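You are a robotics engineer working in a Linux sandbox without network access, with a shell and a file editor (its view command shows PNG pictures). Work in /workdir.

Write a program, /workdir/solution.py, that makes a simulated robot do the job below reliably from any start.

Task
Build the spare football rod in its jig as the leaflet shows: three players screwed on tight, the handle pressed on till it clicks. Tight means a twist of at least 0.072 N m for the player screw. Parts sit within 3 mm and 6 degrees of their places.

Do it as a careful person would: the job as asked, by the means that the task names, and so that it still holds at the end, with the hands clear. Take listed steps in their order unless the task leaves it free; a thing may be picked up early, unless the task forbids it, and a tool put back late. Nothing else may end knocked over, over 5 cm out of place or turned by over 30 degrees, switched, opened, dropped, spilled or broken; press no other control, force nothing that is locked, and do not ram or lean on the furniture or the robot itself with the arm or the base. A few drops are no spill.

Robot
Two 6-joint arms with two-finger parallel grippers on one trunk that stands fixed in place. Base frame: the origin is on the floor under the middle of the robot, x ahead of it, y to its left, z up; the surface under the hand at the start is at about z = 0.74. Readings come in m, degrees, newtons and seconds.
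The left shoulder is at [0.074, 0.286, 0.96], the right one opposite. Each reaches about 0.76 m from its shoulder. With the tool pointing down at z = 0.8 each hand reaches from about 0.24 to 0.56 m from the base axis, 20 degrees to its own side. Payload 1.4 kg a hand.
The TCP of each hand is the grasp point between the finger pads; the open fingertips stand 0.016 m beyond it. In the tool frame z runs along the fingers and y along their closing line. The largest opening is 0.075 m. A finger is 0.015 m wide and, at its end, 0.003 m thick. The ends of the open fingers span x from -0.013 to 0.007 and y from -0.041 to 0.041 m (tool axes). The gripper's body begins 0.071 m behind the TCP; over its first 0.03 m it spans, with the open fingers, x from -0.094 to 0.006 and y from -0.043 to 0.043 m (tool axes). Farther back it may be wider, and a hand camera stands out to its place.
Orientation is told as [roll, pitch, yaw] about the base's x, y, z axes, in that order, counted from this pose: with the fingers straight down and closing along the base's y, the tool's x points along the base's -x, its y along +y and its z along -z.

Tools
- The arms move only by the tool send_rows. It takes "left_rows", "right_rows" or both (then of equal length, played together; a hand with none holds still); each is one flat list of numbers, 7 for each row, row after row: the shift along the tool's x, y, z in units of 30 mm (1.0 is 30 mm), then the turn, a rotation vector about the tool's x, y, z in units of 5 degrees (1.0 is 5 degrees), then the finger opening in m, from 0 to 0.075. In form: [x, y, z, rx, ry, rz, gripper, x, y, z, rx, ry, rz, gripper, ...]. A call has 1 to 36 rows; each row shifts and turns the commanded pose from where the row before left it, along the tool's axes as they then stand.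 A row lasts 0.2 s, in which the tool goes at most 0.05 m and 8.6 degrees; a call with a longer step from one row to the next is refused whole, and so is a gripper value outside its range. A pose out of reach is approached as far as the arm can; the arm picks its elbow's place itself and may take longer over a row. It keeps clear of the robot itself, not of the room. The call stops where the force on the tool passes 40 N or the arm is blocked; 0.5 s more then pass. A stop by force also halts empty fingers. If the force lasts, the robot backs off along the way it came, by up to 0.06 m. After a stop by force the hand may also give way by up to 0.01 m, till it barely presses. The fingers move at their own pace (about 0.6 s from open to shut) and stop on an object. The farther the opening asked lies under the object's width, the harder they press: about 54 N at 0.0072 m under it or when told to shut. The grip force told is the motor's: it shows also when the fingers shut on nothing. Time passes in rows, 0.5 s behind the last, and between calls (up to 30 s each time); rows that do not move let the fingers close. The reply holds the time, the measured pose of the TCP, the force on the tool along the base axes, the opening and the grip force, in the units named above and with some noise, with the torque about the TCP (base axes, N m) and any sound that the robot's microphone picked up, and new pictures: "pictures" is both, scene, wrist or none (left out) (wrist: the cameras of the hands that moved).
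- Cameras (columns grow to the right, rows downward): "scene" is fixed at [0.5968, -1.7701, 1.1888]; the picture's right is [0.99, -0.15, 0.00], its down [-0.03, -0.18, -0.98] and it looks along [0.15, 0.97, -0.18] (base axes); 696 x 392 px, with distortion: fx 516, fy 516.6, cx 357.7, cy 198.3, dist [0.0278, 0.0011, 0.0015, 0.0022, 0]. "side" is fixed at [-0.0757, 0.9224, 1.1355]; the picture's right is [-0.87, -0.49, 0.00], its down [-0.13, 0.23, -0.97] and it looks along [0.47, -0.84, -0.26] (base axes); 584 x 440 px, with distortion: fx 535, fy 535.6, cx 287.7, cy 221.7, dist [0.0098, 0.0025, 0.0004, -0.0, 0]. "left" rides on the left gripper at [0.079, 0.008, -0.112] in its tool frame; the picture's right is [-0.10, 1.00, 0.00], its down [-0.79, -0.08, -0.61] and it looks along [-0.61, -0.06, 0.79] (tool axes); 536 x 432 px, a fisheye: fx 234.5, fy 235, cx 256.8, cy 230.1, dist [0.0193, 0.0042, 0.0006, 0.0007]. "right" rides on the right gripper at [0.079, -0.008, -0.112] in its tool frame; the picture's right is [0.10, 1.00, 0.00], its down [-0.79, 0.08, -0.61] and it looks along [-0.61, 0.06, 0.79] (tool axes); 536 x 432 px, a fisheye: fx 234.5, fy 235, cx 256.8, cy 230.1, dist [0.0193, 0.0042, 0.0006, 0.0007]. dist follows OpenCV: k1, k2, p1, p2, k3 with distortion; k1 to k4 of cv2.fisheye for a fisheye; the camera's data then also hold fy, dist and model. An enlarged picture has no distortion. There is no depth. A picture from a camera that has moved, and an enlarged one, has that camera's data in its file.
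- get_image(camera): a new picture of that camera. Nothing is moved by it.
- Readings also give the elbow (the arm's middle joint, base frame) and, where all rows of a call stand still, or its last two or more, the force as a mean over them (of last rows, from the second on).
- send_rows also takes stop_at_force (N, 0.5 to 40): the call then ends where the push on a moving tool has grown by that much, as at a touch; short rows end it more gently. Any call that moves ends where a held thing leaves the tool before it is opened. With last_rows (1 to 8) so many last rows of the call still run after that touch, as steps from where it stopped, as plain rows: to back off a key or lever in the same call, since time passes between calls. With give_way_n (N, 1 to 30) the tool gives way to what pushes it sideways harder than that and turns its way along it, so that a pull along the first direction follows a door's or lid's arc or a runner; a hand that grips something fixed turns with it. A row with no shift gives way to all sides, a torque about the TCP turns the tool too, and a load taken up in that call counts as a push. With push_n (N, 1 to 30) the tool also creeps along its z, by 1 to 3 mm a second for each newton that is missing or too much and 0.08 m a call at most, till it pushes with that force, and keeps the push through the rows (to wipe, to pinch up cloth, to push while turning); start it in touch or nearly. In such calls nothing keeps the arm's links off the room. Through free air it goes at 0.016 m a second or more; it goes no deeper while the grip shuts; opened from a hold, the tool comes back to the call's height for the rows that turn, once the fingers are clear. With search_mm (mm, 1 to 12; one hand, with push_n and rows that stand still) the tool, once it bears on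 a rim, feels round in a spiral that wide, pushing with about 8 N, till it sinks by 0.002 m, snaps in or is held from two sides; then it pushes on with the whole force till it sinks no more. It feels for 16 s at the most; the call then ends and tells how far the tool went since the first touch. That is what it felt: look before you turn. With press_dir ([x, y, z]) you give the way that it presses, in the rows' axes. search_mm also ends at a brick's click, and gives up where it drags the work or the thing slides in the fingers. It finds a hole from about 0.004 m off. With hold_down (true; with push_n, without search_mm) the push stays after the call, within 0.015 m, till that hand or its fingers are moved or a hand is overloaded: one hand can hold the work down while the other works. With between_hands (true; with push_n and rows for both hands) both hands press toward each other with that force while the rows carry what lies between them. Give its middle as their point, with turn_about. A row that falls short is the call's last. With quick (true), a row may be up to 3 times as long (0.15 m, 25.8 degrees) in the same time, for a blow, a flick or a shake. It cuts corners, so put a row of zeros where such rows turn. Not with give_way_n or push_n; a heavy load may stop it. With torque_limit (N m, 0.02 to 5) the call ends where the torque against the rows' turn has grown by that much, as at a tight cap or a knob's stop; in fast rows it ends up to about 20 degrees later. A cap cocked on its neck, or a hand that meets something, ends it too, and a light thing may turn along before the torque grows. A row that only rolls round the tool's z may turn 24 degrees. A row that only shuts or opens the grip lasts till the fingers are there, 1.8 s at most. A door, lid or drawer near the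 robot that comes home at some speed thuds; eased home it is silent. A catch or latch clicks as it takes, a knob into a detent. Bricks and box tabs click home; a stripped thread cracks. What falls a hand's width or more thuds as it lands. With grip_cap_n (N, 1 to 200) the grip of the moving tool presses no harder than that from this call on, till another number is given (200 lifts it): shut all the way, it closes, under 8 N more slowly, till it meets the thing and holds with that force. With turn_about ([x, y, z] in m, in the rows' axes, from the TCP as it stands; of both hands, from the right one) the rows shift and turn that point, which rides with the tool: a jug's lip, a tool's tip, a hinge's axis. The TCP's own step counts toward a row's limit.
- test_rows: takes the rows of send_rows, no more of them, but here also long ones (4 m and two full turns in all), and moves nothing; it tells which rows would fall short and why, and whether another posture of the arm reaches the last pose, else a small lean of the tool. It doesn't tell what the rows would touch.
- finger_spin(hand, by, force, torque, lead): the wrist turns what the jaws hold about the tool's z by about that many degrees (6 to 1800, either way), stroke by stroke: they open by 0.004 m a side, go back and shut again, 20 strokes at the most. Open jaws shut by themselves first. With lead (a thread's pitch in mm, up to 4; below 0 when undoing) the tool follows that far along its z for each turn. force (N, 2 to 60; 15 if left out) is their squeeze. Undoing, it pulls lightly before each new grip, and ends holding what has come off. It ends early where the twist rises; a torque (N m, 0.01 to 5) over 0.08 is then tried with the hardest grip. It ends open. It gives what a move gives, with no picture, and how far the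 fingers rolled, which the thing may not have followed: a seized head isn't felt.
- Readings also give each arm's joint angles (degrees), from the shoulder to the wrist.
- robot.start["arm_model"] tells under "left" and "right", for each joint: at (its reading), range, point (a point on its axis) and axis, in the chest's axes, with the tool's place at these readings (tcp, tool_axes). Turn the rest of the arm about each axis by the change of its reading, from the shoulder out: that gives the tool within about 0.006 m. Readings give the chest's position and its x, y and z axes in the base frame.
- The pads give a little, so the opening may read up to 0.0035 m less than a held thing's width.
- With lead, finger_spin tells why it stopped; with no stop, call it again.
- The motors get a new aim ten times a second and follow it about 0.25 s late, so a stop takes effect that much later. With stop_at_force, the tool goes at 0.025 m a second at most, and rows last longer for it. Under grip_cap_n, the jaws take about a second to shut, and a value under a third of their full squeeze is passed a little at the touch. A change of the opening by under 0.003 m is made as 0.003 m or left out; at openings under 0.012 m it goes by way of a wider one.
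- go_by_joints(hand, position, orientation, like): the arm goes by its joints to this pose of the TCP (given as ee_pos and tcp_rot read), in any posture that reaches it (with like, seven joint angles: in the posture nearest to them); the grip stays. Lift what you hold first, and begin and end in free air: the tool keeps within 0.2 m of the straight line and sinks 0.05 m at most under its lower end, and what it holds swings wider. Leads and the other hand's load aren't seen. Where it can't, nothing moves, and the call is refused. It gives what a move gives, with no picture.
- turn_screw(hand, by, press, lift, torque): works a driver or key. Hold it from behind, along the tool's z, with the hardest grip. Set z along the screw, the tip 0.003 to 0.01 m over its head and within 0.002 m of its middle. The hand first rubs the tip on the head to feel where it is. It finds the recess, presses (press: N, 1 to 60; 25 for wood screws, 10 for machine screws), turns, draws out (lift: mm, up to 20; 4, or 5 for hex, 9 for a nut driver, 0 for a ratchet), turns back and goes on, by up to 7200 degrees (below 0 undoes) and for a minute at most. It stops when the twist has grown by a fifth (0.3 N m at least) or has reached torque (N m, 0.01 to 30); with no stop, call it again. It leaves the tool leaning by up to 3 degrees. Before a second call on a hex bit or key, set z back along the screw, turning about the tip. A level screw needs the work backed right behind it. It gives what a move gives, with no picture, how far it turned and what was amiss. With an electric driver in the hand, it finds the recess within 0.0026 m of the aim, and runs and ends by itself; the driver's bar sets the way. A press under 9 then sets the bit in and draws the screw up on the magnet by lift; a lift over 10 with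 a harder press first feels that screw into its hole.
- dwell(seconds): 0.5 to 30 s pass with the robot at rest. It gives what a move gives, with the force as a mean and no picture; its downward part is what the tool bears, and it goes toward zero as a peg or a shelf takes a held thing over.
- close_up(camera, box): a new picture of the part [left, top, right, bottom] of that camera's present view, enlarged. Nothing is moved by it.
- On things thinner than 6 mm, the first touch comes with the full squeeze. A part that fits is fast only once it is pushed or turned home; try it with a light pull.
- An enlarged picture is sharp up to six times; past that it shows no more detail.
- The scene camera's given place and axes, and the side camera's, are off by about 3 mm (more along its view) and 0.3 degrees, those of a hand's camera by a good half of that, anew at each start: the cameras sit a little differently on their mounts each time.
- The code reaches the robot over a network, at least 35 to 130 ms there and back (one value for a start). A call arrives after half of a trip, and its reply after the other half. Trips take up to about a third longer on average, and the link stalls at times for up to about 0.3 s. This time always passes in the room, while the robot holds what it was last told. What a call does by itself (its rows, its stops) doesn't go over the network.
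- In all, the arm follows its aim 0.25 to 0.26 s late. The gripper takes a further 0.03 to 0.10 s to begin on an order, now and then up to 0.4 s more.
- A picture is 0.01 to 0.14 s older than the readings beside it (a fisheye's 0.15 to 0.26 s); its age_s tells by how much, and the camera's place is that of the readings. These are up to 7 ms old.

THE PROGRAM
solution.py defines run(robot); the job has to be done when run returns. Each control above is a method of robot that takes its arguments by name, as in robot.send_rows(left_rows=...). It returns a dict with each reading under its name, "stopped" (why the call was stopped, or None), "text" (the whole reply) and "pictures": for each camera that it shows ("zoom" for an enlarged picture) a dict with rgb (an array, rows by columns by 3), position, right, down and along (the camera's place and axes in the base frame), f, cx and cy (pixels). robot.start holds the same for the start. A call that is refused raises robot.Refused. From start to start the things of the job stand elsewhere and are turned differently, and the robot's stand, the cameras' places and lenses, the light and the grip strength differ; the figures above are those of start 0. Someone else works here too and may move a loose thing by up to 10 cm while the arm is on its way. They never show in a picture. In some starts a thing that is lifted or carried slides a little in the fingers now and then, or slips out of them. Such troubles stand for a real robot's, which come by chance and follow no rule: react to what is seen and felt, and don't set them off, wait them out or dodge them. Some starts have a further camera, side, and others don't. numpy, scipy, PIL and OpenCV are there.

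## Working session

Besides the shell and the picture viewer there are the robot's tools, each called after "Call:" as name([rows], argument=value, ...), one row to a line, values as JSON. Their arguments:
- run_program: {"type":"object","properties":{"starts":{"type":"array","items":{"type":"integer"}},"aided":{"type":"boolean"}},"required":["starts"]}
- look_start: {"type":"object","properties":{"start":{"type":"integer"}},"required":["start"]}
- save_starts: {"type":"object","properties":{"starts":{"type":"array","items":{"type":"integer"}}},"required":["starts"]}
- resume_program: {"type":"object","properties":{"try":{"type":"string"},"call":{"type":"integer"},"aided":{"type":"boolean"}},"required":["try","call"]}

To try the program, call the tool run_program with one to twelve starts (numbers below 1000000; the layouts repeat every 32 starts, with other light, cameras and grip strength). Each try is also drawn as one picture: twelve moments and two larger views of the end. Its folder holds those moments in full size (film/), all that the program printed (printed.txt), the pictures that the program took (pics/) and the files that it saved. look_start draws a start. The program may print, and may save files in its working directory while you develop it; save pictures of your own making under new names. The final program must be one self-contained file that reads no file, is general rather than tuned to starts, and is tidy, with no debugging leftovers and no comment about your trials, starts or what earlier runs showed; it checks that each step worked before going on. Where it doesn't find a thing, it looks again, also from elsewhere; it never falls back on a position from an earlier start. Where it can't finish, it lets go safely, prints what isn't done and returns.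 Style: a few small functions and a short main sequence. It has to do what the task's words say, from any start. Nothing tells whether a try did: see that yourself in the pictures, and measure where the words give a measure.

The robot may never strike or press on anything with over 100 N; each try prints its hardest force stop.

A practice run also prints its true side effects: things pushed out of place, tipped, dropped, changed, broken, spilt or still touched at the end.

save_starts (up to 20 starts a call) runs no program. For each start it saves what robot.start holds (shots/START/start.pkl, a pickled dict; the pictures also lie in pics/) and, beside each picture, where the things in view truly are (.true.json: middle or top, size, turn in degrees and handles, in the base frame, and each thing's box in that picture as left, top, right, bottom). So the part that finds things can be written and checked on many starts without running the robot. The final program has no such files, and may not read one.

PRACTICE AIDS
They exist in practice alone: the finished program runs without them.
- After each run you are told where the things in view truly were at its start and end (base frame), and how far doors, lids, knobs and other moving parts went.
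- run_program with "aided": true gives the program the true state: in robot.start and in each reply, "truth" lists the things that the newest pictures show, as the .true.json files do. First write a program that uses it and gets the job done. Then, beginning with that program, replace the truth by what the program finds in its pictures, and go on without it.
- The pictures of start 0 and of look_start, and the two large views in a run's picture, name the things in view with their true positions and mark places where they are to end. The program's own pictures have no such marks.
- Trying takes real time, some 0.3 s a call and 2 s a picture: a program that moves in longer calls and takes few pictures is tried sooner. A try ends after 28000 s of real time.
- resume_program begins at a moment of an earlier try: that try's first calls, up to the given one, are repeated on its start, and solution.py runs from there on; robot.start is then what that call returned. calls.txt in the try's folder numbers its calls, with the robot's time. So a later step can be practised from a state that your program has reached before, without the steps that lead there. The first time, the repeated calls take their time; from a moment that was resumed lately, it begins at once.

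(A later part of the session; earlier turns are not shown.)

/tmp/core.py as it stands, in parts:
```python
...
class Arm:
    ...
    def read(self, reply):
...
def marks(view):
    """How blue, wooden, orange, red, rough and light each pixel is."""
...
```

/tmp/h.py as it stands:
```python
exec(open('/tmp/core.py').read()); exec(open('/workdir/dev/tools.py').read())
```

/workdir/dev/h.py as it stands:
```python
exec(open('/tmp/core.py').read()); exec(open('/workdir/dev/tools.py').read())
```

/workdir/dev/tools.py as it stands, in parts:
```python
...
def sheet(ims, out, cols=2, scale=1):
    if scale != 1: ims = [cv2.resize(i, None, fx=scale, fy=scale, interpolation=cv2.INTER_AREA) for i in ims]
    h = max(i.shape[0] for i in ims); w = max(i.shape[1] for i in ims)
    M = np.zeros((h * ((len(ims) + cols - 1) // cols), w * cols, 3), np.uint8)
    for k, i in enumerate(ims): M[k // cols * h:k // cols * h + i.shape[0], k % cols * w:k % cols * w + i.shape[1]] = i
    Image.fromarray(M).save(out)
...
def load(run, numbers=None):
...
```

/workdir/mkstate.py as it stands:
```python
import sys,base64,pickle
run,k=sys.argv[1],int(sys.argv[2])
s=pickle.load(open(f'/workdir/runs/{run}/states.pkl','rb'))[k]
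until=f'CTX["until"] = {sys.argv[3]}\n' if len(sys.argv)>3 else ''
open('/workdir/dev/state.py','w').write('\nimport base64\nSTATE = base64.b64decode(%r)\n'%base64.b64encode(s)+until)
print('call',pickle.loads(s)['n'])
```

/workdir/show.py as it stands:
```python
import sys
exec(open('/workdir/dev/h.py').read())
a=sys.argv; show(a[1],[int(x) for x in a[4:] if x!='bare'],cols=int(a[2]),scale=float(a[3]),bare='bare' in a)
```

Call:
run_program(starts=[0,10], aided=true)

```text
start 0: the program ran to its end; ended at 1037 s after 709 calls; force stops 0; side effects: none; picture: runs/031_start0/film.png
truly, at the start (base frame, m): drilled steel rod middle [0.651, 0.099, 0.762], turned 90.0 degrees; player back half middle [0.334, 0.304, 0.749], turned -5.0 degrees; player front half middle [0.36, -0.09, 0.747], turned -23.0 degrees; player back half middle [0.346, 0.144, 0.749], turned 101.0 degrees; player front half middle [0.631, -0.278, 0.747], turned 2.0 degrees; player back half middle [0.348, 0.067, 0.749], turned -78.0 degrees; player front half middle [0.373, -0.443, 0.747], turned 83.0 degrees; player screw middle [0.344, -0.223, 0.743], turned -136.0 degrees; player screw middle [0.288, -0.232, 0.743], turned -94.0 degrees; player screw middle [0.339, -0.278, 0.743], turned 148.0 degrees; rod handle middle [0.548, -0.288, 0.756], turned -107.0 degrees; screw block middle [0.435, -0.29, 0.75], turned -90.0 degrees; electric cross screwdriver middle [0.55, -0.441, 0.899], turned 0.0 degrees; electric cross screwdriver shaft middle [0.55, -0.44, 0.795], turned to -0.0 degrees (shut 0.0, open 360.0); tool block middle [0.55, -0.44, 0.775], turned 0.0 degrees
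truly, at the end (base frame, m): drilled steel rod middle [0.495, 0.01, 0.784], turned 3.0 degrees; player back half middle [0.475, 0.23, 0.779], turned -90.0 degrees; player front half middle [0.475, 0.23, 0.791], turned -90.0 degrees; player back half middle [0.475, 0.04, 0.779], turned -90.0 degrees; player front half middle [0.475, 0.04, 0.791], turned -90.0 degrees; player back half middle [0.475, -0.15, 0.779], turned -90.0 degrees; player front half middle [0.475, -0.15, 0.791], turned -90.0 degrees; player screw middle [0.495, -0.15, 0.791], turned 105.0 degrees; player screw middle [0.288, -0.232, 0.743], turned -94.0 degrees; player screw middle [0.495, 0.23, 0.791], turned -127.0 degrees; rod handle middle [0.548, -0.288, 0.756], turned -107.0 degrees; electric cross screwdriver middle [0.55, -0.441, 0.899], turned 0.0 degrees; cross screwdriver middle [0.481, 0.425, 0.755], turned 21.0 degrees; way bar (green end pushed in: it drives in; red: o middle [0.55, -0.446, 0.848], slid to 0.005 (shut -0.005, open 0.005); screw block middle [0.435, -0.29, 0.75], turned -90.0 degrees; electric cross screwdriver shaft middle [0.55, -0.44, 0.795], turned to -0.0 degrees (shut 0.0, open 360.0)
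truly, parts that move: electric cross screwdriver shaft turns from 0 (shut) to 360 (open) degrees: -0 at the start, -0 to -0 on the way, -0 at the end; way bar (green end pushed in: it drives in; red: o slides from -5 (shut) to 5 (open) mm: 5 at the start, 5 to 5 on the way, 5 at the end
the right back half: it did not go in
the right back half: it did not go in
setting the middle screw: it is not where it was
setting the middle screw: it is not where it was
setting the middle screw: it is not where it was
setting the middle screw: it is not where it was
setting the middle screw: it is not where it was
Not done: setting the middle screw, tightening the left screw, tightening the right screw, tightening the middle screw, the handle.

start 10: the program ran to its end; ended at 920 s after 557 calls; force stops 0; side effects: none; picture: runs/031_start10/film.png
truly, at the start (base frame, m): drilled steel rod middle [0.674, 0.071, 0.762], turned 91.0 degrees; player back half middle [0.467, 0.413, 0.749], turned -75.0 degrees; player front half middle [0.383, -0.037, 0.747], turned -143.0 degrees; player back half middle [0.417, 0.281, 0.749], turned 17.0 degrees; player front half middle [0.405, -0.215, 0.747], turned -6.0 degrees; player back half middle [0.406, 0.089, 0.749], turned -151.0 degrees; player front half middle [0.468, -0.379, 0.747], turned 116.0 degrees; player screw middle [0.617, -0.13, 0.743], turned -178.0 degrees; player screw middle [0.488, -0.316, 0.743], turned -121.0 degrees; player screw middle [0.35, -0.177, 0.743], turned 140.0 degrees; rod handle middle [0.601, -0.274, 0.756], turned -93.0 degrees; screw block middle [0.485, -0.24, 0.75], turned -90.0 degrees; electric cross screwdriver middle [0.6, -0.391, 0.899], turned 0.0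 degrees; way bar (green end pushed in: it drives in; red: o middle [0.6, -0.396, 0.848], slid to 0.005 (shut -0.005, open 0.005); electric cross screwdriver shaft middle [0.6, -0.39, 0.795], turned to -0.0 degrees (shut 0.0, open 360.0); tool block middle [0.6, -0.39, 0.775], turned 0.0 degrees
truly, at the end (base frame, m): drilled steel rod middle [0.545, 0.06, 0.784], turned 4.0 degrees; player back half middle [0.525, 0.09, 0.779], turned -89.0 degrees; player front half middle [0.524, 0.28, 0.791], turned -90.0 degrees; player back half middle [0.525, 0.28, 0.779], turned -90.0 degrees; player front half middle [0.526, -0.1, 0.791], turned -90.0 degrees; player back half middle [0.525, -0.1, 0.779], turned -90.0 degrees; player front half middle [0.525, 0.089, 0.791], turned -90.0 degrees; player screw middle [0.617, -0.13, 0.743], turned -178.0 degrees; player screw middle [0.545, -0.1, 0.791], turned 157.0 degrees; player screw middle [0.545, 0.28, 0.791], turned 132.0 degrees; rod handle middle [0.601, -0.274, 0.756], turned -93.0 degrees; electric cross screwdriver middle [0.6, -0.391, 0.899], turned 0.0 degrees; way bar (green end pushed in: it drives in; red: o middle [0.6, -0.396, 0.848], slid to 0.005 (shut -0.005, open 0.005); screw block middle [0.485, -0.24, 0.75], turned -90.0 degrees
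truly, parts that move: way bar (green end pushed in: it drives in; red: o slides from -5 (shut) to 5 (open) mm: 5 at the start, 5 to 5 on the way, 5 at the end; electric cross screwdriver shaft turns from 0 (shut) to 360 (open) degrees: -0 at the start, -0 to -0 on the way, -0 at the end
the left front half: it does not lie in its nest
setting the left screw: no clear way was found
setting the middle screw: no clear way was found
setting the middle screw: no clear way was found
setting the middle screw: no clear way was found
setting the middle screw: no clear way was found
setting the middle screw: no clear way was found
Not done: setting the middle screw, tightening the left screw, tightening the right screw, tightening the middle screw, the handle.
```

```bash
cd /workdir; grep -v "^\[[0-9]*\] v[0-9]" runs/031_start0/notes.txt | cut -c1-170 | head -150
```

```text
[0] STEP 0 finding the jig clock 0.0 0.0
[34] STEP 1 finding the parts clock 35.0 55.9
[91] STEP 2 the left back half clock 165.4 159.5
[91]    jig (0.0 0.0 0.0 | 0.0 0.0 0.0)
[91]    back (-168.0 100.5 -30.0 | 0.0 0.0 -168.0)
[91]    back (-127.5 33.0 -30.0 | 0.0 0.0 16.0)
[91]    back (-160.5 285.0 -30.0 | 0.0 0.0 88.0)
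[91]    front (-126.0 -112.5 -44.0 | 0.0 0.0 64.0)
[91]    front (135.0 -298.5 -44.0 | 0.0 0.0 88.0)
[91]    front (-144.0 -481.5 -44.0 | 0.0 0.0 168.0)
[91]    handle (55.5 -330.0 -28.5 | 0.0 0.0 72.0)
[91]    driver (-66.0 364.5 -29.0 | 0.0 0.0 16.0)
[91]    tblock (54.0 -481.5 26.0 | 0.0 0.0 0.0)
[91]    sblock (-60.0 -330.0 -24.0 | 0.0 0.0 176.0)
[91]    rrod (156.5 91.5 -22.0 | 0.0 0.0 89.5)
[91]    leaflet (242.0 9.0 -44.0 | 0.0 0.0 -5.0)
[91]    screw (-161.0 -333.0 -39.2 | -0.0 4.3 76.0)
[91]    screw (-139.0 -270.5 -39.2 | 0.0 4.4 152.0)
[91]    screw (53.5 417.5 -39.2 | -0.0 4.3 4.0)
[94] PLAN 0.0 left back (-159.3 284.2 -30.6 | 0.2 -0.4 85.5) grip (-18.4 0.0 7.5 | 0.0 -5.0 0.0) 0.046 to (0.0 190.0 0.0 | 0.0 0.0 0.0) True
[103] grip off [-0.4 -0.5 -0.9 -0.2 -0.  -0. ] q [  7.  25. 131.  26.   5. -79.]
[104] width 0.0291
[111] seen 0 [-0.4 -1.   9.3  0.1 -0.2 -0.3] astray 6.8
[113] seen 1 [ 0.1  0.2  1.2  0.6 -0.1 -0.1] astray 1.1
[117] END [ 1.1 -0.  -1.7  0.3 -0.6 -0. ] astray 1.0
[117] STEP 3 the right back half clock 201.0 159.5
[120] PLAN 0.0 right back (-128.2 31.8 -27.9 | 0.1 0.3 12.1) grip (-18.4 0.0 7.5 | 0.0 -5.0 0.0) 0.046 to (0.0 -190.0 0.0 | 0.0 0.0 0.0) True
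[135] grip off [ 0.6 -0.6  0.4 -0.5 -0.   0.1] q [51. 58. 67. 48. -4. 36.]
[136] width 0.0293
[144] seen 0 [-2.2  0.3 11.   0.1  0.5 -0.2] astray 7.0
[146] seen 1 [ 3.   0.1  4.  -0.4 -1.2 -0.3] astray 5.1
[149] seen 2 [ 0.4  0.3  2.5 -0.5 -0.  -0.1] astray 2.2
[152] seen 3 [ 0.1  0.1  2.3 -0.4 -0.2 -0.1] astray 1.9
[155] seen 4 [-0.3  0.3  3.6 -0.2  0.2  0.1] astray 2.5
[158] seen 5 [ 0.8 -0.   2.9  0.1 -0.8  0. ] astray 2.8
[161] seen 6 [ 0.4  0.3  2.9  0.4 -0.5  0. ] astray 2.6
[164] seen 7 [ 0.4 -0.3  2.8 -0.  -0.1  0.1] astray 2.4
[167] seen 8 [ 0.5 -0.1  2.8 -0.1  0.2  0. ] astray 2.5
[170] seen 9 [ 0.3  0.   2.8  0.1 -0.4 -0. ] astray 2.4
[173] seen 10 [ 0.4 -0.2  2.8  0.1  0.1 -0. ] astray 2.4
[176] seen 11 [-0.4 -0.1  3.9  0.4  0.6  0. ] astray 2.7
[179] seen 12 [-1.7 -0.5  3.9  0.6  0.3  0.2] astray 2.2
[182] seen 13 [0.2 0.3 3.2 0.8 0.1 0.1] astray 2.7
[185] seen 14 [0.4 0.1 3.1 0.7 0.  0.1] astray 2.7
[188] seen 15 [ 0.2  0.3  3.2  1.  -0.2  0.2] astray 2.8
[188] TROUBLE the right back half it did not go in
[200] PLAN 1.0 right back (-142.7 -24.0 -29.0 | 0.3 0.1 60.1) grip (-18.4 0.0 7.5 | 0.0 -5.0 0.0) 0.046 to (0.0 -190.0 0.0 | 0.0 0.0 0.0) True
[217] grip off [ 0.6 -0.2 -0.   0.3 -0.  -0.3] q [ 49.  47.  88.  37.  -0. -13.]
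[218] width 0.0291
[225] seen 0 [-2.6 -0.4 11.3  0.4  0.7 -0.2] astray 7.0
[227] seen 1 [ 3.   0.1  4.4  0.3 -0.9  0. ] astray 5.5
[230] seen 2 [ 0.3  0.3  1.8  0.4 -0.2  0. ] astray 1.6
[233] seen 3 [ 1.1 -0.2  1.8  0.4 -0.1  0. ] astray 2.1
[236] seen 4 [0.7 0.2 2.1 0.9 0.2 0.1] astray 2.2
[239] seen 5 [ 0.6 -0.   1.9  0.8 -0.3 -0. ] astray 2.0
[242] seen 6 [0.7 0.2 1.9 1.2 0.2 0.1] astray 2.1
[245] seen 7 [-1.   2.5  4.3  0.2 -0.2  0.3] astray 3.9
[248] seen 8 [-0.7 -1.8  4.5  0.3 -0.2 -0.1] astray 3.6
[251] seen 9 [ 0.7 -0.   2.1  0.5  0.3 -0. ] astray 2.1
[254] seen 10 [ 0.5 -0.   2.2  0.7 -0.   0.1] astray 2.1
[257] seen 11 [ 1.  -0.2  1.9  0.7 -0.3 -0.1] astray 2.2
[260] seen 12 [-0.   0.2  2.5  1.   0.3  0.1] astray 2.1
[263] seen 13 [-0.3  2.9  4.4  0.5 -0.1  0.2] astray 4.6
[266] seen 14 [ 0.7  0.1  1.8 -0.5 -0.6  0.2] astray 2.0
[269] seen 15 [-2.  -1.1  4.5 -0.6 -0.3  0.1] astray 3.0
[269] TROUBLE the right back half it did not go in
[281] PLAN 1.0 right back (-144.1 -22.9 -29.5 | 0.2 0.0 60.6) grip (-18.4 0.0 7.5 | 0.0 -5.0 0.0) 0.046 to (0.0 -190.0 0.0 | 0.0 0.0 0.0) True
[288] grip off [ 0.5  0.8 -0.3  0.2  0.  -0. ] q [ 49.  47.  88.  37.  -0. -13.]
[289] width 0.0291
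[296] seen 0 [ 0.2  0.2 10.7  0.7  0.4 -0.2] astray 8.1
[298] seen 1 [ 0.5  0.1  1.3  0.8 -0.2 -0.1] astray 1.5
[302] END [ 0.8  0.3 -0.7  0.2 -0.3  0.4] astray 0.7
[302] STEP 4 the middle back half clock 215.1 419.0
[307] PLAN 6.5 left back (-169.1 100.0 -29.4 | 0.2 -0.1 -169.2) grip (-15.6 -0.0 7.5 | 0.0 -5.0 180.0) 0.046 to (-167.0 100.0 -30.0 | 0.0 0.0 -120.0) False
[316] grip off [-0.1  0.1  0.  -0.4 -0.3  0.1] q [-26.  34. 115.  29.   3. -38.]
[317] width 0.0291
[329] PLAN 0.5 left back (-169.5 101.7 -29.9 | -0.2 -0.8 -119.7) grip (-19.8 0.0 7.8 | 0.0 -10.0 0.0) 0.046 to (0.0 0.0 0.0 | 0.0 0.0 0.0) True
[342] grip off [ 0.3 -0.3 -0.2  0.1 -0.4 -0. ] q [-29.  28. 123.  30. -11.  90.]
[343] width 0.029
[350] seen 0 [-0.3  1.1 10.2  0.5 -0.2 -0.1] astray 8.1
[352] seen 1 [ 2.5  1.3  4.5  0.3 -0.5  0.3] astray 5.4
[355] seen 2 [ 0.5 -0.1  1.4 -0.5  0.2 -0.2] astray 1.5
[359] END [ 0.4  0.1 -0.2  0.2  0.1 -0.2] astray 0.5
[359] STEP 5 making way for the rod clock 501.5 426.1
[359] STEP 6 the rod clock 501.5 426.1
[364] PLAN 3.1 left rrod (160.0 89.4 -22.4 | -0.0 -0.1 89.5) grip (-36.0 5.4 7.8 | 35.0 0.0 180.0) 0.024 to (0.0 -6.0 0.0 | 0.0 0.0 90.0) True
[382] grip off [ 0.8  1.4  0.2  0.1  0.2 -0. ] q [-27.  74.  45.  30.  15.  67.]
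[383] width 0.0157
[390] hold [ 2.4 -0.1 -1.6 -0.3  2.1 -0.5]
[392] peck 0 [ 0.1 -1.2 23.8 -0.4 -0.   0.1] miss [ 0.  -1.   6.2]
[393] hold [ 3.8 -2.1 -2.7  0.2  3.  -2.3]
[395] peck 1 [ 0.8 -0.5 14.4  0.6  0.4  0. ] miss [ 0.5 -1.2  7.5]
[396] hold [ 0.5 -1.6 -2.3  0.3  1.9 -1.4]
[398] peck 2 [-1.4 -0.4 12.  -0.6 -0.4  0.1] miss [-0.1 -1.4  7.5]
[399] hold [ 0.3 -1.4 -1.9  0.3  1.5 -1.2]
[400] peck 3 [-0.7 -0.1  2.9 -1.1 -0.4  0.2] miss [-0.3 -1.4  8.8]
[401] push (0, 0, -2) [-7.7  1.6  1.1 -0.2 -0.2 -0.1]
[402] push (0, 4, -1) [-2.5  0.9  1.  -1.  -0.   0.3]
[404] push (0, 10, -1) [ 3.1  0.3  1.3 -1.1 -0.7  0.8]
[406] push (0, 2, -1) [ 1.3  0.4  1.4 -0.9 -0.2  0.5]
[412] END [ 0.4 -0.  -0.   1.1  0.  -0. ]
[415] END [ 0.5 -0.1  0.   3.1  0.   0. ]
[420] END [ 0.2 -0.1  0.1  1.9  0.   0. ]
[420] STEP 7 the left front half clock 594.4 601.7
[423] PLAN 7.4 right front (-127.6 -112.0 -45.1 | 0.2 1.2 66.8) grip (-18.4 0.0 21.5 | 0.0 -5.0 0.0) 0.046 to (-142.0 -80.0 -44.0 | 0.0 0.0 -60.0) False
[436] grip off [ 0.3  0.3 -0.8  0.7  0.4 -0.3] q [ 39.  39. 104.  31.   1. -30.]
[437] width 0.0291
[449] PLAN 0.0 left front (-143.7 -79.0 -45.6 | -0.6 0.4 -60.0) grip (-18.4 0.0 21.5 | 0.0 -5.0 0.0) 0.046 to (0.0 190.0 0.0 | 0.0 0.0 0.0) True
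[458] grip off [ 0.6 -0.2 -1.1  0.2 -0.  -0. ] q [-49.  53.  77.  46.  -2.  11.]
[459] width 0.029
[466] seen 0 [-2.2  3.4 12.1  1.5  0.7  0.5] astray 8.4
[468] seen 1 [ 0.4 -0.9  0.5 -0.1  0.2 -0.2] astray 1.1
[472] END [ 0.5 -1.2  0.4  0.1  0.4 -0.8] astray 1.6
[472] STEP 8 the right front half clock 682.2 650.6
[477] PLAN 7.3 right front (-144.3 -481.7 -45.7 | -0.2 -0.0 172.7) grip (-15.6 -0.0 21.5 | 0.0 -5.0 180.0) 0.046 to (-142.0 -470.0 -44.0 | 0.0 0.0 -120.0) False
[486] grip off [ 0.2  0.5  0.1 -0.5  0.1 -0. ] q [-23.  35. 112.  26.   0. -19.]
[487] width 0.0291
[499] PLAN 0.0 right front (-144.3 -468.5 -44.7 | -0.3 -0.9 -119.3) grip (-18.4 0.0 21.5 | 0.0 -5.0 0.0) 0.046 to (0.0 -190.0 0.0 | 0.0 0.0 0.0) True
[508] grip off [0.4 0.1 0.  0.1 0.5 0.2] q [-26.  28. 124.  27.  -6.  92.]
[509] width 0.0291
[516] seen 0 [ 0.  -1.1 10.3  0.1 -0.1 -0. ] astray 7.5
[518] seen 1 [-0.1  0.1  0.1  0.2 -0.  -0. ] astray 0.2
[522] END [-0.3 -0.1  0.2  0.1  0.1 -0.4] astray 0.5
[522] STEP 9 the middle front half clock 688.5 752.5
[525] PLAN 14.1 right front (136.5 -298.0 -46.0 | 0.0 0.6 91.9) grip (-2.5 6.8 28.0 | 0.0 -25.0 -90.0) 0.055 to (-142.0 10.0 -44.0 | 0.0 0.0 60.0) False
[534] grip off [-0.1 -0.8 -0.3 -0.2 -0.3  0.3] q [ 5. 63. 58. 31. -2.  0.]
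[535] width 0.0377
[547] PLAN 0.5 left front (-144.2 9.5 -45.6 | -0.1 2.1 60.2) grip (-19.8 0.0 21.8 | 0.0 -10.0 0.0) 0.046 to (0.0 0.0 0.0 | 0.0 0.0 0.0) True
[556] grip off [-0.   1.1 -0.1  0.2 -0.1  0.4] q [ -41.   41.  100.   42.    9. -102.]
[557] width 0.0291
[564] seen 0 [-1.3  2.3  9.6  0.4  0.2  0.3] astray 7.1
[566] seen 1 [ 2.5 -1.3  4.3 -0.2 -0.2  0.2] astray 5.2
[569] seen 2 [-0.4  0.3  0.6  0.1  0.4  0.2] astray 0.5
[573] END [-0.1  0.1  0.1  0.7  0.2  0. ] astray 0.2
[573] STEP 10 setting the left screw clock 825.7 792.8
[578] PLAN 0.0 right screw (-161.0 -333.0 -39.2 | -0.0 4.3 76.0) grip (-1.7 0.0 11.7 | 0.0 39.3 180.0) 0.021 to (0.0 190.0 45.0 | 135.0 90.0 0.0) True
[591] grip off [ 1.2  0.1 -1.6  0.4  0.5 -0. ] q [-27.  37. 134.  18.  33.  72.]
[592] width 0.0077
[599] tip [-2.3 -0.1  8.8] hold (-4.5 0.1 11.7 | -177.5 -41.0 -3.9)
[601] peck 0 [-0.6 -0.8  4.7 -0.   0.3 -0.2] miss [-0.4 -0.5  1. ]
[602] tip [-0.2  0.2  4.7] hold (-4.9 -1.1 11.9 | -179.6 -41.9 -0.6)
[604] peck 1 [ 2.3  5.2  0.4  1.  -0.3  0.2] miss [0.5 1.6 3.1]
[605] tip [1.3 4.8 0. ] hold (-4.6 -1.3 12.2 | 179.9 -41.7 0.1)
[607] peck 2 [-1.7 -0.3 -7.9  0.5  0.1 -0. ] miss [0.  1.5 1.6]
[608] deep [ -2.3  -0.3 -13.3   0.4   0.3   0.1]
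[612] END gap 0.004394981899749963
[612] STEP 11 setting the right screw clock 833.8 883.5
[615] PLAN 7.8 right screw (-137.5 -269.0 -39.2 | 0.0 4.3 156.0) grip (1.1 0.0 11.3 | 0.0 4.4 180.0) 0.025 to (-117.0 -260.0 -39.2 | 0.0 4.3 -60.0) False
[622] grip off [ 0.3  0.2 -1.5 -0.2  0.3  0.3] q [  9.  33. 119.  27.  -1.  36.]
[623] width 0.0077
```

```bash
cd /workdir; grep -v "^\[[0-9]*\] v[0-9]" runs/031_start0/notes.txt | cut -c1-170 | sed -n '151,200p'; grep "near screw" runs/031_start0/notes.txt | cut -c1-120 | sed -n '1,8p'; tail -22 runs/031_start0/notes.txt | cut -c1-130
```

```text
[634] PLAN 0.0 right screw (-121.0 -263.5 -39.2 | 0.0 4.4 -56.0) grip (-1.7 0.0 11.7 | 0.0 39.3 180.0) 0.021 to (0.0 -190.0 45.0 | -120.0 90.0 0.0) True
[642] grip off [ 1.5 -0.4 -3.2 -0.4  1.1 -0.1] q [ 40.  40. 126.  17. -37. -84.]
[643] width 0.0077
[648] tip [-1.  -0.9 11.5] hold (-5.8 -0.0 10.9 | 179.5 -42.6 0.8)
[649] peck 0 [-0.7 -0.3  3.3  0.2 -0.2 -0.3] miss [-0.4 -0.2  0.2]
[650] tip [-0.2 -1.6  3.5] hold (-6.0 -0.4 11.1 | 178.9 -43.6 1.6)
[651] peck 1 [ 0.1  0.9 -5.3 -0.2 -0.1 -0.2] miss [-0.4  0.1  0.4]
[652] deep [  0.    0.5 -12.2  -0.2  -0.   -0.2]
[656] END gap 0.004171859853937627
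[656] STEP 12 setting the middle screw clock 833.8 954.2
[661] PLAN 14.2 left screw (52.5 416.5 -39.2 | -0.0 4.3 4.0) grip (14.5 -1.8 13.4 | -4.8 -24.9 92.0) 0.047 to (-142.0 190.0 -39.2 | 0.0 4.3 -90.0) False
[665] TROUBLE setting the middle screw it is not where it was
[670] PLAN 16.1 left screw (54.0 416.0 -39.2 | -0.0 4.3 4.0) grip (14.5 -1.8 13.4 | -4.8 -24.9 92.0) 0.047 to (-142.0 190.0 -39.2 | 0.0 4.3 -90.0) False
[674] TROUBLE setting the middle screw it is not where it was
[679] PLAN 17.4 left screw (54.5 416.0 -39.2 | -0.0 4.3 4.0) grip (14.5 -1.8 13.4 | -4.8 -24.9 92.0) 0.047 to (-142.0 190.0 -39.2 | 0.0 4.3 -90.0) False
[683] TROUBLE setting the middle screw it is not where it was
[689] PLAN 16.9 left screw (54.0 416.0 -39.2 | -0.0 4.3 4.0) grip (14.5 -0.5 13.4 | -4.6 -19.9 91.6) 0.047 to (-142.0 190.0 -39.2 | 0.0 4.3 -90.0) False
[693] TROUBLE setting the middle screw it is not where it was
[699] PLAN 20.6 left screw (52.5 416.0 -39.2 | -0.0 4.3 4.0) grip (14.5 -1.8 13.4 | -4.8 -24.9 92.0) 0.047 to (-142.0 190.0 -39.2 | 0.0 4.3 -90.0) False
[703] TROUBLE setting the middle screw it is not where it was
[703] STEP 17 taking the hands clear clock 1026.7 962.0
[83] v28 near screw 0.84 (-161.0 -333.0 -39.2 | -0.0 4.3 76.0) moved [ 1.6 -1.6  0.1 -0.3 -0.   4. ]
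[86] v29 near screw 0.87 (-139.0 -270.5 -39.2 | 0.0 4.4 152.0) moved [1.1 0.  0.1 0.  0.  0. ]
[91] v30 near screw 0.56 (53.5 417.5 -39.2 | -0.0 4.3 4.0) moved [-0.1  2.5 -0.   0.3  0.  -4. ]
[578] v137 near screw 0.83 (-161.0 -333.0 -39.2 | -0.0 4.3 76.0) moved [0. 0. 0. 0. 0. 0.]
[582] v138 near screw 0.92 (-160.5 -332.0 -39.2 | -0.0 4.3 76.0) moved [ 1.1 -0.2  0.1  0.   0.   0. ]
[584] v139 near screw 0.92 (-160.5 -332.5 -39.2 | -0.0 4.3 76.0) moved [-0.5 -0.1 -0.   0.   0.   0. ]
[615] v144 near screw 0.85 (-137.5 -269.0 -39.2 | 0.0 4.3 156.0) moved [-0.6 -2.  -0.  -0.3  0.   4. ]
[619] v145 near screw 0.89 (-136.0 -270.5 -39.2 | 0.0 4.4 152.0) moved [-2.   0.8 -0.2  0.3  0.  -4. ]
[656] STEP 12 setting the middle screw clock 833.8 954.2
[661] v153 near screw 0.57 (52.5 416.5 -39.2 | -0.0 4.3 4.0) moved [-1.1 -0.9 -0.1  0.   0.   0. ]
[661] PLAN 14.2 left screw (52.5 416.5 -39.2 | -0.0 4.3 4.0) grip (14.5 -1.8 13.4 | -4.8 -24.9 92.0) 0.047 to (-142.0 190.0 -39.2 
[665] v154 near screw 0.00 (66.5 426.5 -39.2 | 0.0 4.3 96.0) moved [14.6  9.   1.1 -7.   0.  91.7]
[665] TROUBLE setting the middle screw it is not where it was
[670] v155 near screw 0.58 (54.0 416.0 -39.2 | -0.0 4.3 4.0) moved [ 1.5 -0.6  0.1  0.   0.   0. ]
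[670] PLAN 16.1 left screw (54.0 416.0 -39.2 | -0.0 4.3 4.0) grip (14.5 -1.8 13.4 | -4.8 -24.9 92.0) 0.047 to (-142.0 190.0 -39.2 
[674] v156 near screw 0.00 (68.0 430.5 -39.2 | -0.0 4.3 20.0) moved [14.9 13.5  1.1 -1.2  0.  16. ]
[674] TROUBLE setting the middle screw it is not where it was
[679] v157 near screw 0.57 (54.5 416.0 -39.2 | -0.0 4.3 4.0) moved [ 0.5 -0.   0.   0.   0.   0. ]
[679] PLAN 17.4 left screw (54.5 416.0 -39.2 | -0.0 4.3 4.0) grip (14.5 -1.8 13.4 | -4.8 -24.9 92.0) 0.047 to (-142.0 190.0 -39.2 
[683] v158 near screw 0.00 (39.5 417.0 -39.2 | 0.0 4.3 88.0) moved [-14.9   2.   -1.1  -6.4   0.   83.8]
[683] TROUBLE setting the middle screw it is not where it was
[689] v159 near screw 0.57 (54.0 416.0 -39.2 | -0.0 4.3 4.0) moved [-0.5  0.  -0.   0.   0.   0. ]
[689] PLAN 16.9 left screw (54.0 416.0 -39.2 | -0.0 4.3 4.0) grip (14.5 -0.5 13.4 | -4.6 -19.9 91.6) 0.047 to (-142.0 190.0 -39.2 
[693] v160 near screw 0.00 (68.5 426.0 -39.2 | -0.0 4.3 16.0) moved [15.1  9.   1.2 -0.9  0.  12. ]
[693] TROUBLE setting the middle screw it is not where it was
[699] v161 near screw 0.57 (52.5 416.0 -39.2 | -0.0 4.3 4.0) moved [-1.5  0.1 -0.1  0.   0.   0. ]
[699] PLAN 20.6 left screw (52.5 416.0 -39.2 | -0.0 4.3 4.0) grip (14.5 -1.8 13.4 | -4.8 -24.9 92.0) 0.047 to (-142.0 190.0 -39.2 
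[703] v162 near screw 0.00 (57.5 428.0 -39.2 | -0.0 4.3 76.0) moved [ 5.8 11.6  0.4 -5.5 -0.  71.8]
[703] TROUBLE setting the middle screw it is not where it was
[703] STEP 17 taking the hands clear clock 1026.7 962.0
```

```bash
cd /workdir; grep -v "^\[[0-9]*\] v[0-9]" runs/031_start10/notes.txt | cut -c1-170 | grep -v "grip off\|width" | sed -n '18,140p'
```

```text
[109]    screw (-42.0 -410.5 -39.2 | 0.0 4.3 168.0)
[114] PLAN 0.5 left back (-133.6 210.9 -30.8 | 0.1 0.2 106.7) grip (-17.0 0.0 7.0 | 0.0 0.0 0.0) 0.046 to (0.0 190.0 0.0 | 0.0 0.0 0.0) True
[131] seen 0 [-1.1  1.9 10.3  1.3 -0.1  0.3] astray 7.1
[133] seen 1 [ 0.9  0.2  1.   0.6 -0.2  0. ] astray 1.4
[137] END [ 1.2 -0.2 -1.3  0.6 -0.4 -0. ] astray 1.1
[137] STEP 3 the right back half clock 258.8 221.5
[140] PLAN 3.5 left back (-129.9 -17.7 -28.8 | -0.1 -1.3 -61.3) grip (-27.3 0.0 7.1 | 0.0 -40.0 0.0) 0.046 to (0.0 -190.0 0.0 | 0.0 0.0 0.0) True
[156] seen 0 [-0.4  1.3 11.4  0.3  0.  -0.3] astray 11.0
[158] seen 1 [ 0.3  0.2  1.5 -0.1 -0.1 -0.1] astray 1.6
[162] END [ 0.2  0.2  0.1 -0.  -0.3 -0.1] astray 0.4
[162] STEP 4 the middle back half clock 294.8 221.5
[165] PLAN 0.5 left back (-59.2 328.1 -30.3 | 0.2 0.3 15.4) grip (-19.8 0.0 7.8 | 0.0 -10.0 0.0) 0.046 to (0.0 0.0 0.0 | 0.0 0.0 0.0) True
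[180] seen 0 [-0.4  0.5 10.2  0.2 -0.5 -0.1] astray 7.9
[182] seen 1 [ 0.9  0.1  0.3  0.1 -0.2 -0.1] astray 0.9
[186] END [ 0.7  0.4 -0.2  0.5 -0.2  0.1] astray 0.6
[186] STEP 5 making way for the rod clock 325.6 221.5
[186] STEP 6 the rod clock 325.6 221.5
[191] PLAN 4.8 left rrod (130.3 10.8 -23.6 | 0.0 -0.3 90.5) grip (-34.1 6.2 8.9 | 35.4 -8.2 174.2) 0.024 to (0.0 -6.0 0.0 | 0.0 0.0 90.0) True
[219] hold [ 2.7 -1.7 -2.7 -0.3  3.6 -2.3]
[221] peck 0 [ 0.9 -1.  23.6 -0.2  0.   0.1] miss [ 0.7 -0.8  6.1]
[222] hold [ 1.8 -0.5 -0.7 -0.1  1.4 -0.9]
[223] peck 1 [ 0.  -0.2 11.7  0.3  0.5 -0. ] miss [ 0.7 -0.9  5.9]
[224] hold [ 0.3 -0.6 -0.8  0.1  0.7 -0.5]
[226] peck 2 [-0.5 -0.8 13.3 -0.4 -0.5  0.1] miss [ 0.6 -1.2  6.4]
[227] hold [ 0.2 -0.5 -0.7  0.1  0.6 -0.5]
[228] peck 3 [-0.8 -1.  -0.3 -0.7 -0.3 -0. ] miss [ 0.3 -1.5  6.6]
[229] push (0, 0, -2) [-7.3  0.1 -1.7 -0.2 -0.3 -0.2]
[231] push (0, 4, -1) [-1.3 -0.3 -1.7 -0.4 -0.3  0.4]
[233] push (0, 10, -1) [ 3.2 -0.2 -2.5 -0.9 -0.4  0.7]
[235] push (0, 2, -1) [ 1.6 -1.4 -1.7 -1.1 -0.1  0.5]
[241] END [ 0.4 -0.2 -0.   3.6  0.  -0. ]
[244] END [ 0.5 -0.4  0.3  1.6  0.   0. ]
[249] END [ 0.4 -0.4  0.2  5.3  0.   0. ]
[249] STEP 7 the left front half clock 417.6 424.4
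[252] PLAN 0.0 left front (-150.3 -143.2 -41.6 | 0.4 -1.3 -53.2) grip (-18.4 0.0 21.5 | 0.0 -5.0 0.0) 0.046 to (0.0 190.0 0.0 | 0.0 0.0 0.0) True
[271] seen 0 [ 0.1  0.7 11.3  0.1 -0.3 -0.2] astray 8.0
[273] seen 1 [-0.1  0.7  1.6  0.1 -0.1 -0.3] astray 1.4
[277] END [-0.8  0.9  2.4 -0.6  2.9 -1.2] astray 3.1
[277] TROUBLE the left front half it does not lie in its nest
[281] PLAN 1.0 left front (-0.3 191.0 3.1 | -1.1 3.3 0.0) grip (-18.4 0.0 21.5 | 0.0 -5.0 0.0) 0.046 to (0.0 190.0 0.0 | 0.0 0.0 0.0) True
[301] seen 0 [-0.2 -0.7 11.6 -0.5 -0.1 -0.3] astray 8.0
[303] seen 1 [ 1.2  1.   1.2  0.3 -0.2 -0.1] astray 2.0
[306] seen 2 [ 0.2  0.6  1.1  0.2 -0.3 -0.1] astray 1.2
[310] END [-0.6 -0.2  0.4  0.1  0.2  0.3] astray 0.7
[310] STEP 8 the right front half clock 509.4 434.4
[315] PLAN 0.5 right front (-137.8 -285.2 -45.2 | -0.3 -0.4 84.3) grip (-19.8 0.0 21.8 | 0.0 -10.0 0.0) 0.046 to (0.0 -190.0 0.0 | 0.0 0.0 0.0) True
[332] seen 0 [-0.9  0.2 10.1 -0.6 -0.1  0.2] astray 7.2
[334] seen 1 [ 0.5  0.2 -0.2 -0.4 -0.3  0.1] astray 0.4
[338] END [ 0.4  0.5  0.8 -0.   0.5  0. ] astray 1.1
[338] STEP 9 the middle front half clock 515.1 552.4
[341] PLAN 11.4 right front (-99.8 -482.8 -43.3 | -0.4 -2.1 -153.3) grip (-11.5 -0.0 22.1 | 0.0 -20.0 180.0) 0.046 to (-142.0 -200.0 -44.0 | 0.0 0.0 -90.0) False
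[361] PLAN 0.5 left front (-142.4 -203.1 -43.5 | 0.2 -0.7 -90.4) grip (-19.8 0.0 21.8 | 0.0 -10.0 0.0) 0.046 to (0.0 0.0 0.0 | 0.0 0.0 0.0) True
[385] seen 0 [-0.7  0.9  9.6  0.7 -0.3 -0.1] astray 7.2
[387] seen 1 [-1.5  0.1  3.3  0.9  0.1  0.1] astray 2.1
[390] seen 2 [ 0.1 -0.4  0.3  0.8 -0.   0. ] astray 0.5
[394] END [ 0.2 -0.9  0.6 -0.1  0.4  0.1] astray 1.2
[394] STEP 10 setting the left screw clock 637.2 596.1
[451] TROUBLE setting the left screw no clear way was found
[457] PLAN 11.2 right screw (-201.5 -282.0 -39.2 | 0.0 4.4 68.0) grip (1.1 0.0 11.3 | 0.0 -4.3 0.0) 0.025 to (-142.0 -170.0 -39.2 | 0.0 4.4 30.0) False
[477] PLAN 0.0 left screw (-142.0 -172.5 -39.2 | -0.0 4.3 32.0) grip (-1.7 0.0 11.7 | 0.0 39.3 180.0) 0.021 to (0.0 190.0 45.0 | -120.0 90.0 0.0) True
[494] tip [-1.2  0.2 13.1] hold (-5.5 0.0 11.2 | -178.3 -40.7 -2.7)
[495] peck 0 [-1.3  0.8  2.  -0.   0.4 -0.1] miss [-0.8  0.5 -0.6]
[496] tip [ 0.6 -1.3  2.6] hold (-6.0 0.2 11.6 | -178.4 -43.6 -2.5)
[497] peck 1 [-0.1  0.  -6.6  0.3  0.2 -0.1] miss [-0.8  0.5 -0.6]
[498] deep [ -0.6  -0.3 -13.8   0.2   0.3  -0. ]
[502] END gap 0.004298927482808178
[502] STEP 11 setting the right screw clock 824.1 787.6
[507] PLAN 9.2 right screw (-41.5 -409.5 -39.2 | 0.0 4.3 168.0) grip (14.6 0.0 12.3 | -4.3 0.0 90.0) 0.047 to (-117.0 -380.0 -39.2 | 0.0 4.3 -60.0) False
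[527] PLAN 0.2 right screw (-118.0 -382.0 -39.2 | 0.0 4.4 -56.0) grip (-1.7 0.0 11.7 | 0.0 39.3 180.0) 0.021 to (0.0 -190.0 45.0 | -135.0 90.0 0.0) True
[541] tip [ 1.2  0.9 10.4] hold (-4.8 -0.0 11.7 | 176.0 -41.8 6.1)
[542] peck 0 [-0.8  1.5  2.9 -0.4 -0.3  0.1] miss [-0.5  0.9 -0.1]
[543] tip [-0.7  1.3  2.7] hold (-4.8 -0.3 12.0 | 175.5 -42.0 6.9)
[544] peck 1 [ 0.1  0.6 -5.7  0.4  0.1 -0.1] miss [-0.4  1.1  0.1]
[545] deep [ -0.2   0.6 -12.3   0.3   0.3  -0. ]
[549] END gap 0.0041548061614445925
[549] STEP 12 setting the middle screw clock 829.1 902.8
[549] TROUBLE setting the middle screw no clear way was found
[550] TROUBLE setting the middle screw no clear way was found
[551] TROUBLE setting the middle screw no clear way was found
[552] TROUBLE setting the middle screw no clear way was found
[553] TROUBLE setting the middle screw no clear way was found
[553] STEP 17 taking the hands clear clock 829.1 910.7
```

```bash
cd /workdir; cat > /tmp/t1.py <<'EOF'
exec(open('/workdir/dev/h.py').read())
L=pickle.load(open('/workdir/runs/031_start10/log.pkl','rb'))
last=None
for k,r in enumerate(L):
    for t in r['truth'] or []:
        if 'steel rod' in t['name']:
            s=str({a:b for a,b in t.items() if a not in('box','name')})
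            if s!=last: print(k,r['n'],s[:230]); last=s
EOF
python3 /tmp/t1.py | head -30; sed -n '/STEP 10/,/TROUBLE/p' runs/031_start10/notes.txt | cut -c1-120 | tail -8; sed -n '/STEP 1 /,/STEP 3/p' runs/031_start10/notes.txt | grep -v fix | cut -c1-120 | head -26
```

```text
0 1 {'centre': [0.674, 0.071, 0.762], 'size': [0.016, 0.016, 0.6], 'yaw': 91.0, 'tilt': 90, 'foot_top_z': [0.754, 0.77]}
59 219 {'centre': [0.543, 0.06, 0.821], 'size': [0.016, 0.016, 0.6], 'yaw': 163.0, 'tilt': 91, 'foot_top_z': [0.809, 0.832]}
60 222 {'centre': [0.545, 0.058, 0.811], 'size': [0.016, 0.016, 0.6], 'yaw': 180.0, 'tilt': 90, 'foot_top_z': [0.802, 0.819]}
61 224 {'centre': [0.544, 0.056, 0.797], 'size': [0.016, 0.016, 0.6], 'yaw': -168.0, 'tilt': 90, 'foot_top_z': [0.786, 0.808]}
62 227 {'centre': [0.545, 0.055, 0.798], 'size': [0.016, 0.016, 0.6], 'yaw': 155.0, 'tilt': 91, 'foot_top_z': [0.786, 0.81]}
63 241 {'centre': [0.546, 0.06, 0.784], 'size': [0.016, 0.016, 0.6], 'yaw': 0.0, 'tilt': 90, 'foot_top_z': [0.776, 0.792]}
71 273 {'centre': [0.545, 0.06, 0.784], 'size': [0.016, 0.016, 0.6], 'yaw': 1.0, 'tilt': 90, 'foot_top_z': [0.776, 0.792]}
72 277 {'centre': [0.545, 0.06, 0.784], 'size': [0.016, 0.016, 0.6], 'yaw': -11.0, 'tilt': 90, 'foot_top_z': [0.776, 0.792]}
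76 299 {'centre': [0.545, 0.06, 0.784], 'size': [0.016, 0.016, 0.6], 'yaw': -27.0, 'tilt': 90, 'foot_top_z': [0.776, 0.792]}
78 303 {'centre': [0.545, 0.06, 0.784], 'size': [0.016, 0.016, 0.6], 'yaw': 12.0, 'tilt': 90, 'foot_top_z': [0.776, 0.792]}
79 306 {'centre': [0.545, 0.06, 0.784], 'size': [0.016, 0.016, 0.6], 'yaw': 17.0, 'tilt': 90, 'foot_top_z': [0.776, 0.792]}
80 310 {'centre': [0.545, 0.06, 0.784], 'size': [0.016, 0.016, 0.6], 'yaw': -18.0, 'tilt': 90, 'foot_top_z': [0.776, 0.792]}
86 334 {'centre': [0.545, 0.06, 0.784], 'size': [0.016, 0.016, 0.6], 'yaw': -16.0, 'tilt': 90, 'foot_top_z': [0.776, 0.792]}
87 338 {'centre': [0.545, 0.06, 0.784], 'size': [0.016, 0.016, 0.6], 'yaw': 91.0, 'tilt': 90, 'foot_top_z': [0.776, 0.792]}
96 387 {'centre': [0.545, 0.06, 0.784], 'size': [0.016, 0.016, 0.6], 'yaw': 1.0, 'tilt': 90, 'foot_top_z': [0.776, 0.792]}
97 390 {'centre': [0.545, 0.06, 0.784], 'size': [0.016, 0.016, 0.6], 'yaw': 2.0, 'tilt': 90, 'foot_top_z': [0.776, 0.792]}
98 394 {'centre': [0.545, 0.06, 0.784], 'size': [0.016, 0.016, 0.6], 'yaw': 4.0, 'tilt': 90, 'foot_top_z': [0.776, 0.792]}
124 502 {'centre': [0.545, 0.06, 0.784], 'size': [0.016, 0.016, 0.6], 'yaw': 3.0, 'tilt': 90, 'foot_top_z': [0.776, 0.792]}
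133 549 {'centre': [0.545, 0.06, 0.784], 'size': [0.016, 0.016, 0.6], 'yaw': 4.0, 'tilt': 90, 'foot_top_z': [0.776, 0.792]}
[431] v109 fix jig 1.00 (1.3 0.4 -0.3 | 0.1 0.2 0.2) moved [ 1.3  0.4 -0.3  0.1  0.2  0.2]
[434] v110 fix jig 0.93 (-0.9 2.4 -2.8 | 0.6 0.3 -0.1) moved [-0.9  2.4 -2.8  0.6  0.3 -0.1]
[440] v112 fix jig 1.00 (2.0 2.5 -2.7 | 0.8 0.3 0.3) moved [ 2.   2.5 -2.7  0.8  0.3  0.3]
[445] v113 fix jig 0.92 (0.9 1.0 -1.9 | -0.2 0.4 -0.3) moved [ 0.9  1.  -1.9 -0.2  0.4 -0.3]
[445] v113 near screw 0.31 (79.0 -221.0 -39.2 | -0.0 4.4 100.0) moved [  13.1    9.5    1.    11.8   -0.  -155.6]
[448] v114 near screw 0.26 (-229.0 -232.5 -39.2 | 0.0 4.4 -76.0) moved [ -1.3  13.7  -0.1 -11.8   0.  155.6]
[451] v115 near screw 0.30 (-223.0 -464.0 -39.2 | 0.0 4.3 104.0) moved [  6.1  13.8   0.5   7.3  -0.  -95.7]
[451] TROUBLE setting the left screw no clear way was found
[34] STEP 1 finding the parts clock 34.4 55.1
[83] v28 near screw 0.79 (-202.5 -281.5 -39.2 | 0.0 4.4 68.0) moved [-0.2 -0.7 -0.  -0.3  0.   4. ]
[86] v29 near screw 0.32 (79.5 -220.0 -39.2 | -0.0 4.4 100.0) moved [  12.9    9.9    1.    11.8   -0.  -155.6]
[89] v30 near screw 0.90 (-42.0 -410.5 -39.2 | 0.0 4.3 168.0) moved [-1.3  1.3 -0.1  0.   0.   0. ]
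[94] v31 near screw 0.24 (-223.0 45.5 -39.2 | 0.0 4.3 -104.0) moved [ -7.1  11.5  -0.5  -8.5   0.  111.7]
[99] v32 near screw 0.26 (-224.0 -166.0 -39.2 | 0.0 4.3 -104.0) moved [ -2.9 -13.8  -0.2  -4.2   0.   55.8]
[104] v33 near screw 0.41 (173.5 407.5 -39.2 | 0.0 4.4 28.0) moved [ 4.5 -7.2  0.3 -1.5  0.  19.9]
[109] v34 near screw 0.28 (-223.0 -212.5 -39.2 | 0.0 4.3 -104.0) moved [ -7.5   5.   -0.6 -11.5   0.  151.6]
[109] STEP 2 the left back half clock 205.9 213.2
[109]    jig (0.0 0.0 0.0 | 0.0 0.0 0.0)
[109]    back (-130.5 -18.0 -30.0 | 0.0 0.0 -64.0)
[109]    back (-58.5 330.0 -30.0 | 0.0 0.0 16.0)
[109]    back (-133.5 210.0 -30.0 | 0.0 0.0 104.0)
[109]    front (-151.5 -144.0 -44.0 | 0.0 0.0 -56.0)
[109]    front (-138.0 -285.0 -44.0 | 0.0 0.0 80.0)
[109]    front (-103.5 -481.5 -44.0 | 0.0 0.0 -152.0)
[109]    handle (57.0 -366.0 -28.5 | 0.0 0.0 88.0)
[109]    driver (48.0 363.0 -29.0 | 0.0 0.0 16.0)
[109]    tblock (49.5 -484.5 26.0 | 0.0 0.0 0.0)
[109]    sblock (-60.0 -330.0 -24.0 | 0.0 0.0 0.0)
[109]    rrod (123.5 12.0 -22.0 | 0.0 0.0 90.5)
[109]    leaflet (219.5 0.0 -44.0 | 0.0 0.0 -4.0)
[109]    screw (-202.5 -281.5 -39.2 | 0.0 4.4 68.0)
[109]    screw (-42.0 -410.5 -39.2 | 0.0 4.3 168.0)
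[114] v35 refine back 0.92 (-133.6 210.9 -30.8 | 0.1 0.2 106.7) moved [ 0.8 -0.1 -0.8  0.1  0.2  2.7]
[114] PLAN 0.5 left back (-133.6 210.9 -30.8 | 0.1 0.2 106.7) grip (-17.0 0.0 7.0 | 0.0 0.0 0.0) 0.046 to (0.0 190.0 0.0
```

```bash
cd /workdir; python3 show.py 031_start10 3 0.6 29 113 33 && python3 -c "
from PIL import Image; print(Image.open('/tmp/a.png').size)"
```

```text
(966, 322)
```

View /tmp/a.png

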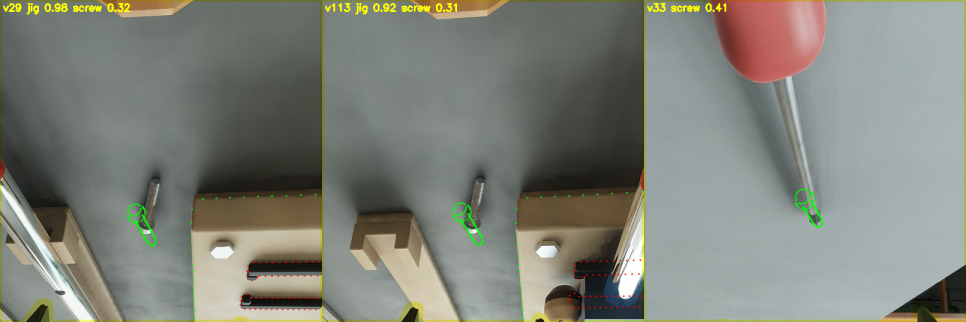

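```bash
cd /workdir; cat > /tmp/t2.py <<'EOF'
exec(open('/workdir/dev/h.py').read())
ims=[]
for run,k in (('031_start10',29),('031_start10',28),('031_start0',30)):
    v=load(run,[k])[k]['view']; m=marks(v)
    g=lambda a: np.repeat((np.clip(a,0,1)*255).astype(np.uint8)[...,None],3,2)
    c=lambda a: a[150:450,130:430]
    ims+=[c(v.lens['rgb']),c(g(m['rough'])),c(g(m['steel']))]
    print(v.rgb.shape, v.lens['f'], v.eye[:3,3])
sheet(ims,'/tmp/a.png',3,1)
EOF
python3 /tmp/t2.py
```

```text
(536, 536, 3) 616.4 [ 0.043 -0.371  0.089]
(536, 536, 3) 711.1 [-0.195 -0.271  0.158]
(536, 536, 3) 605.9 [-0.025  0.393  0.132]
```

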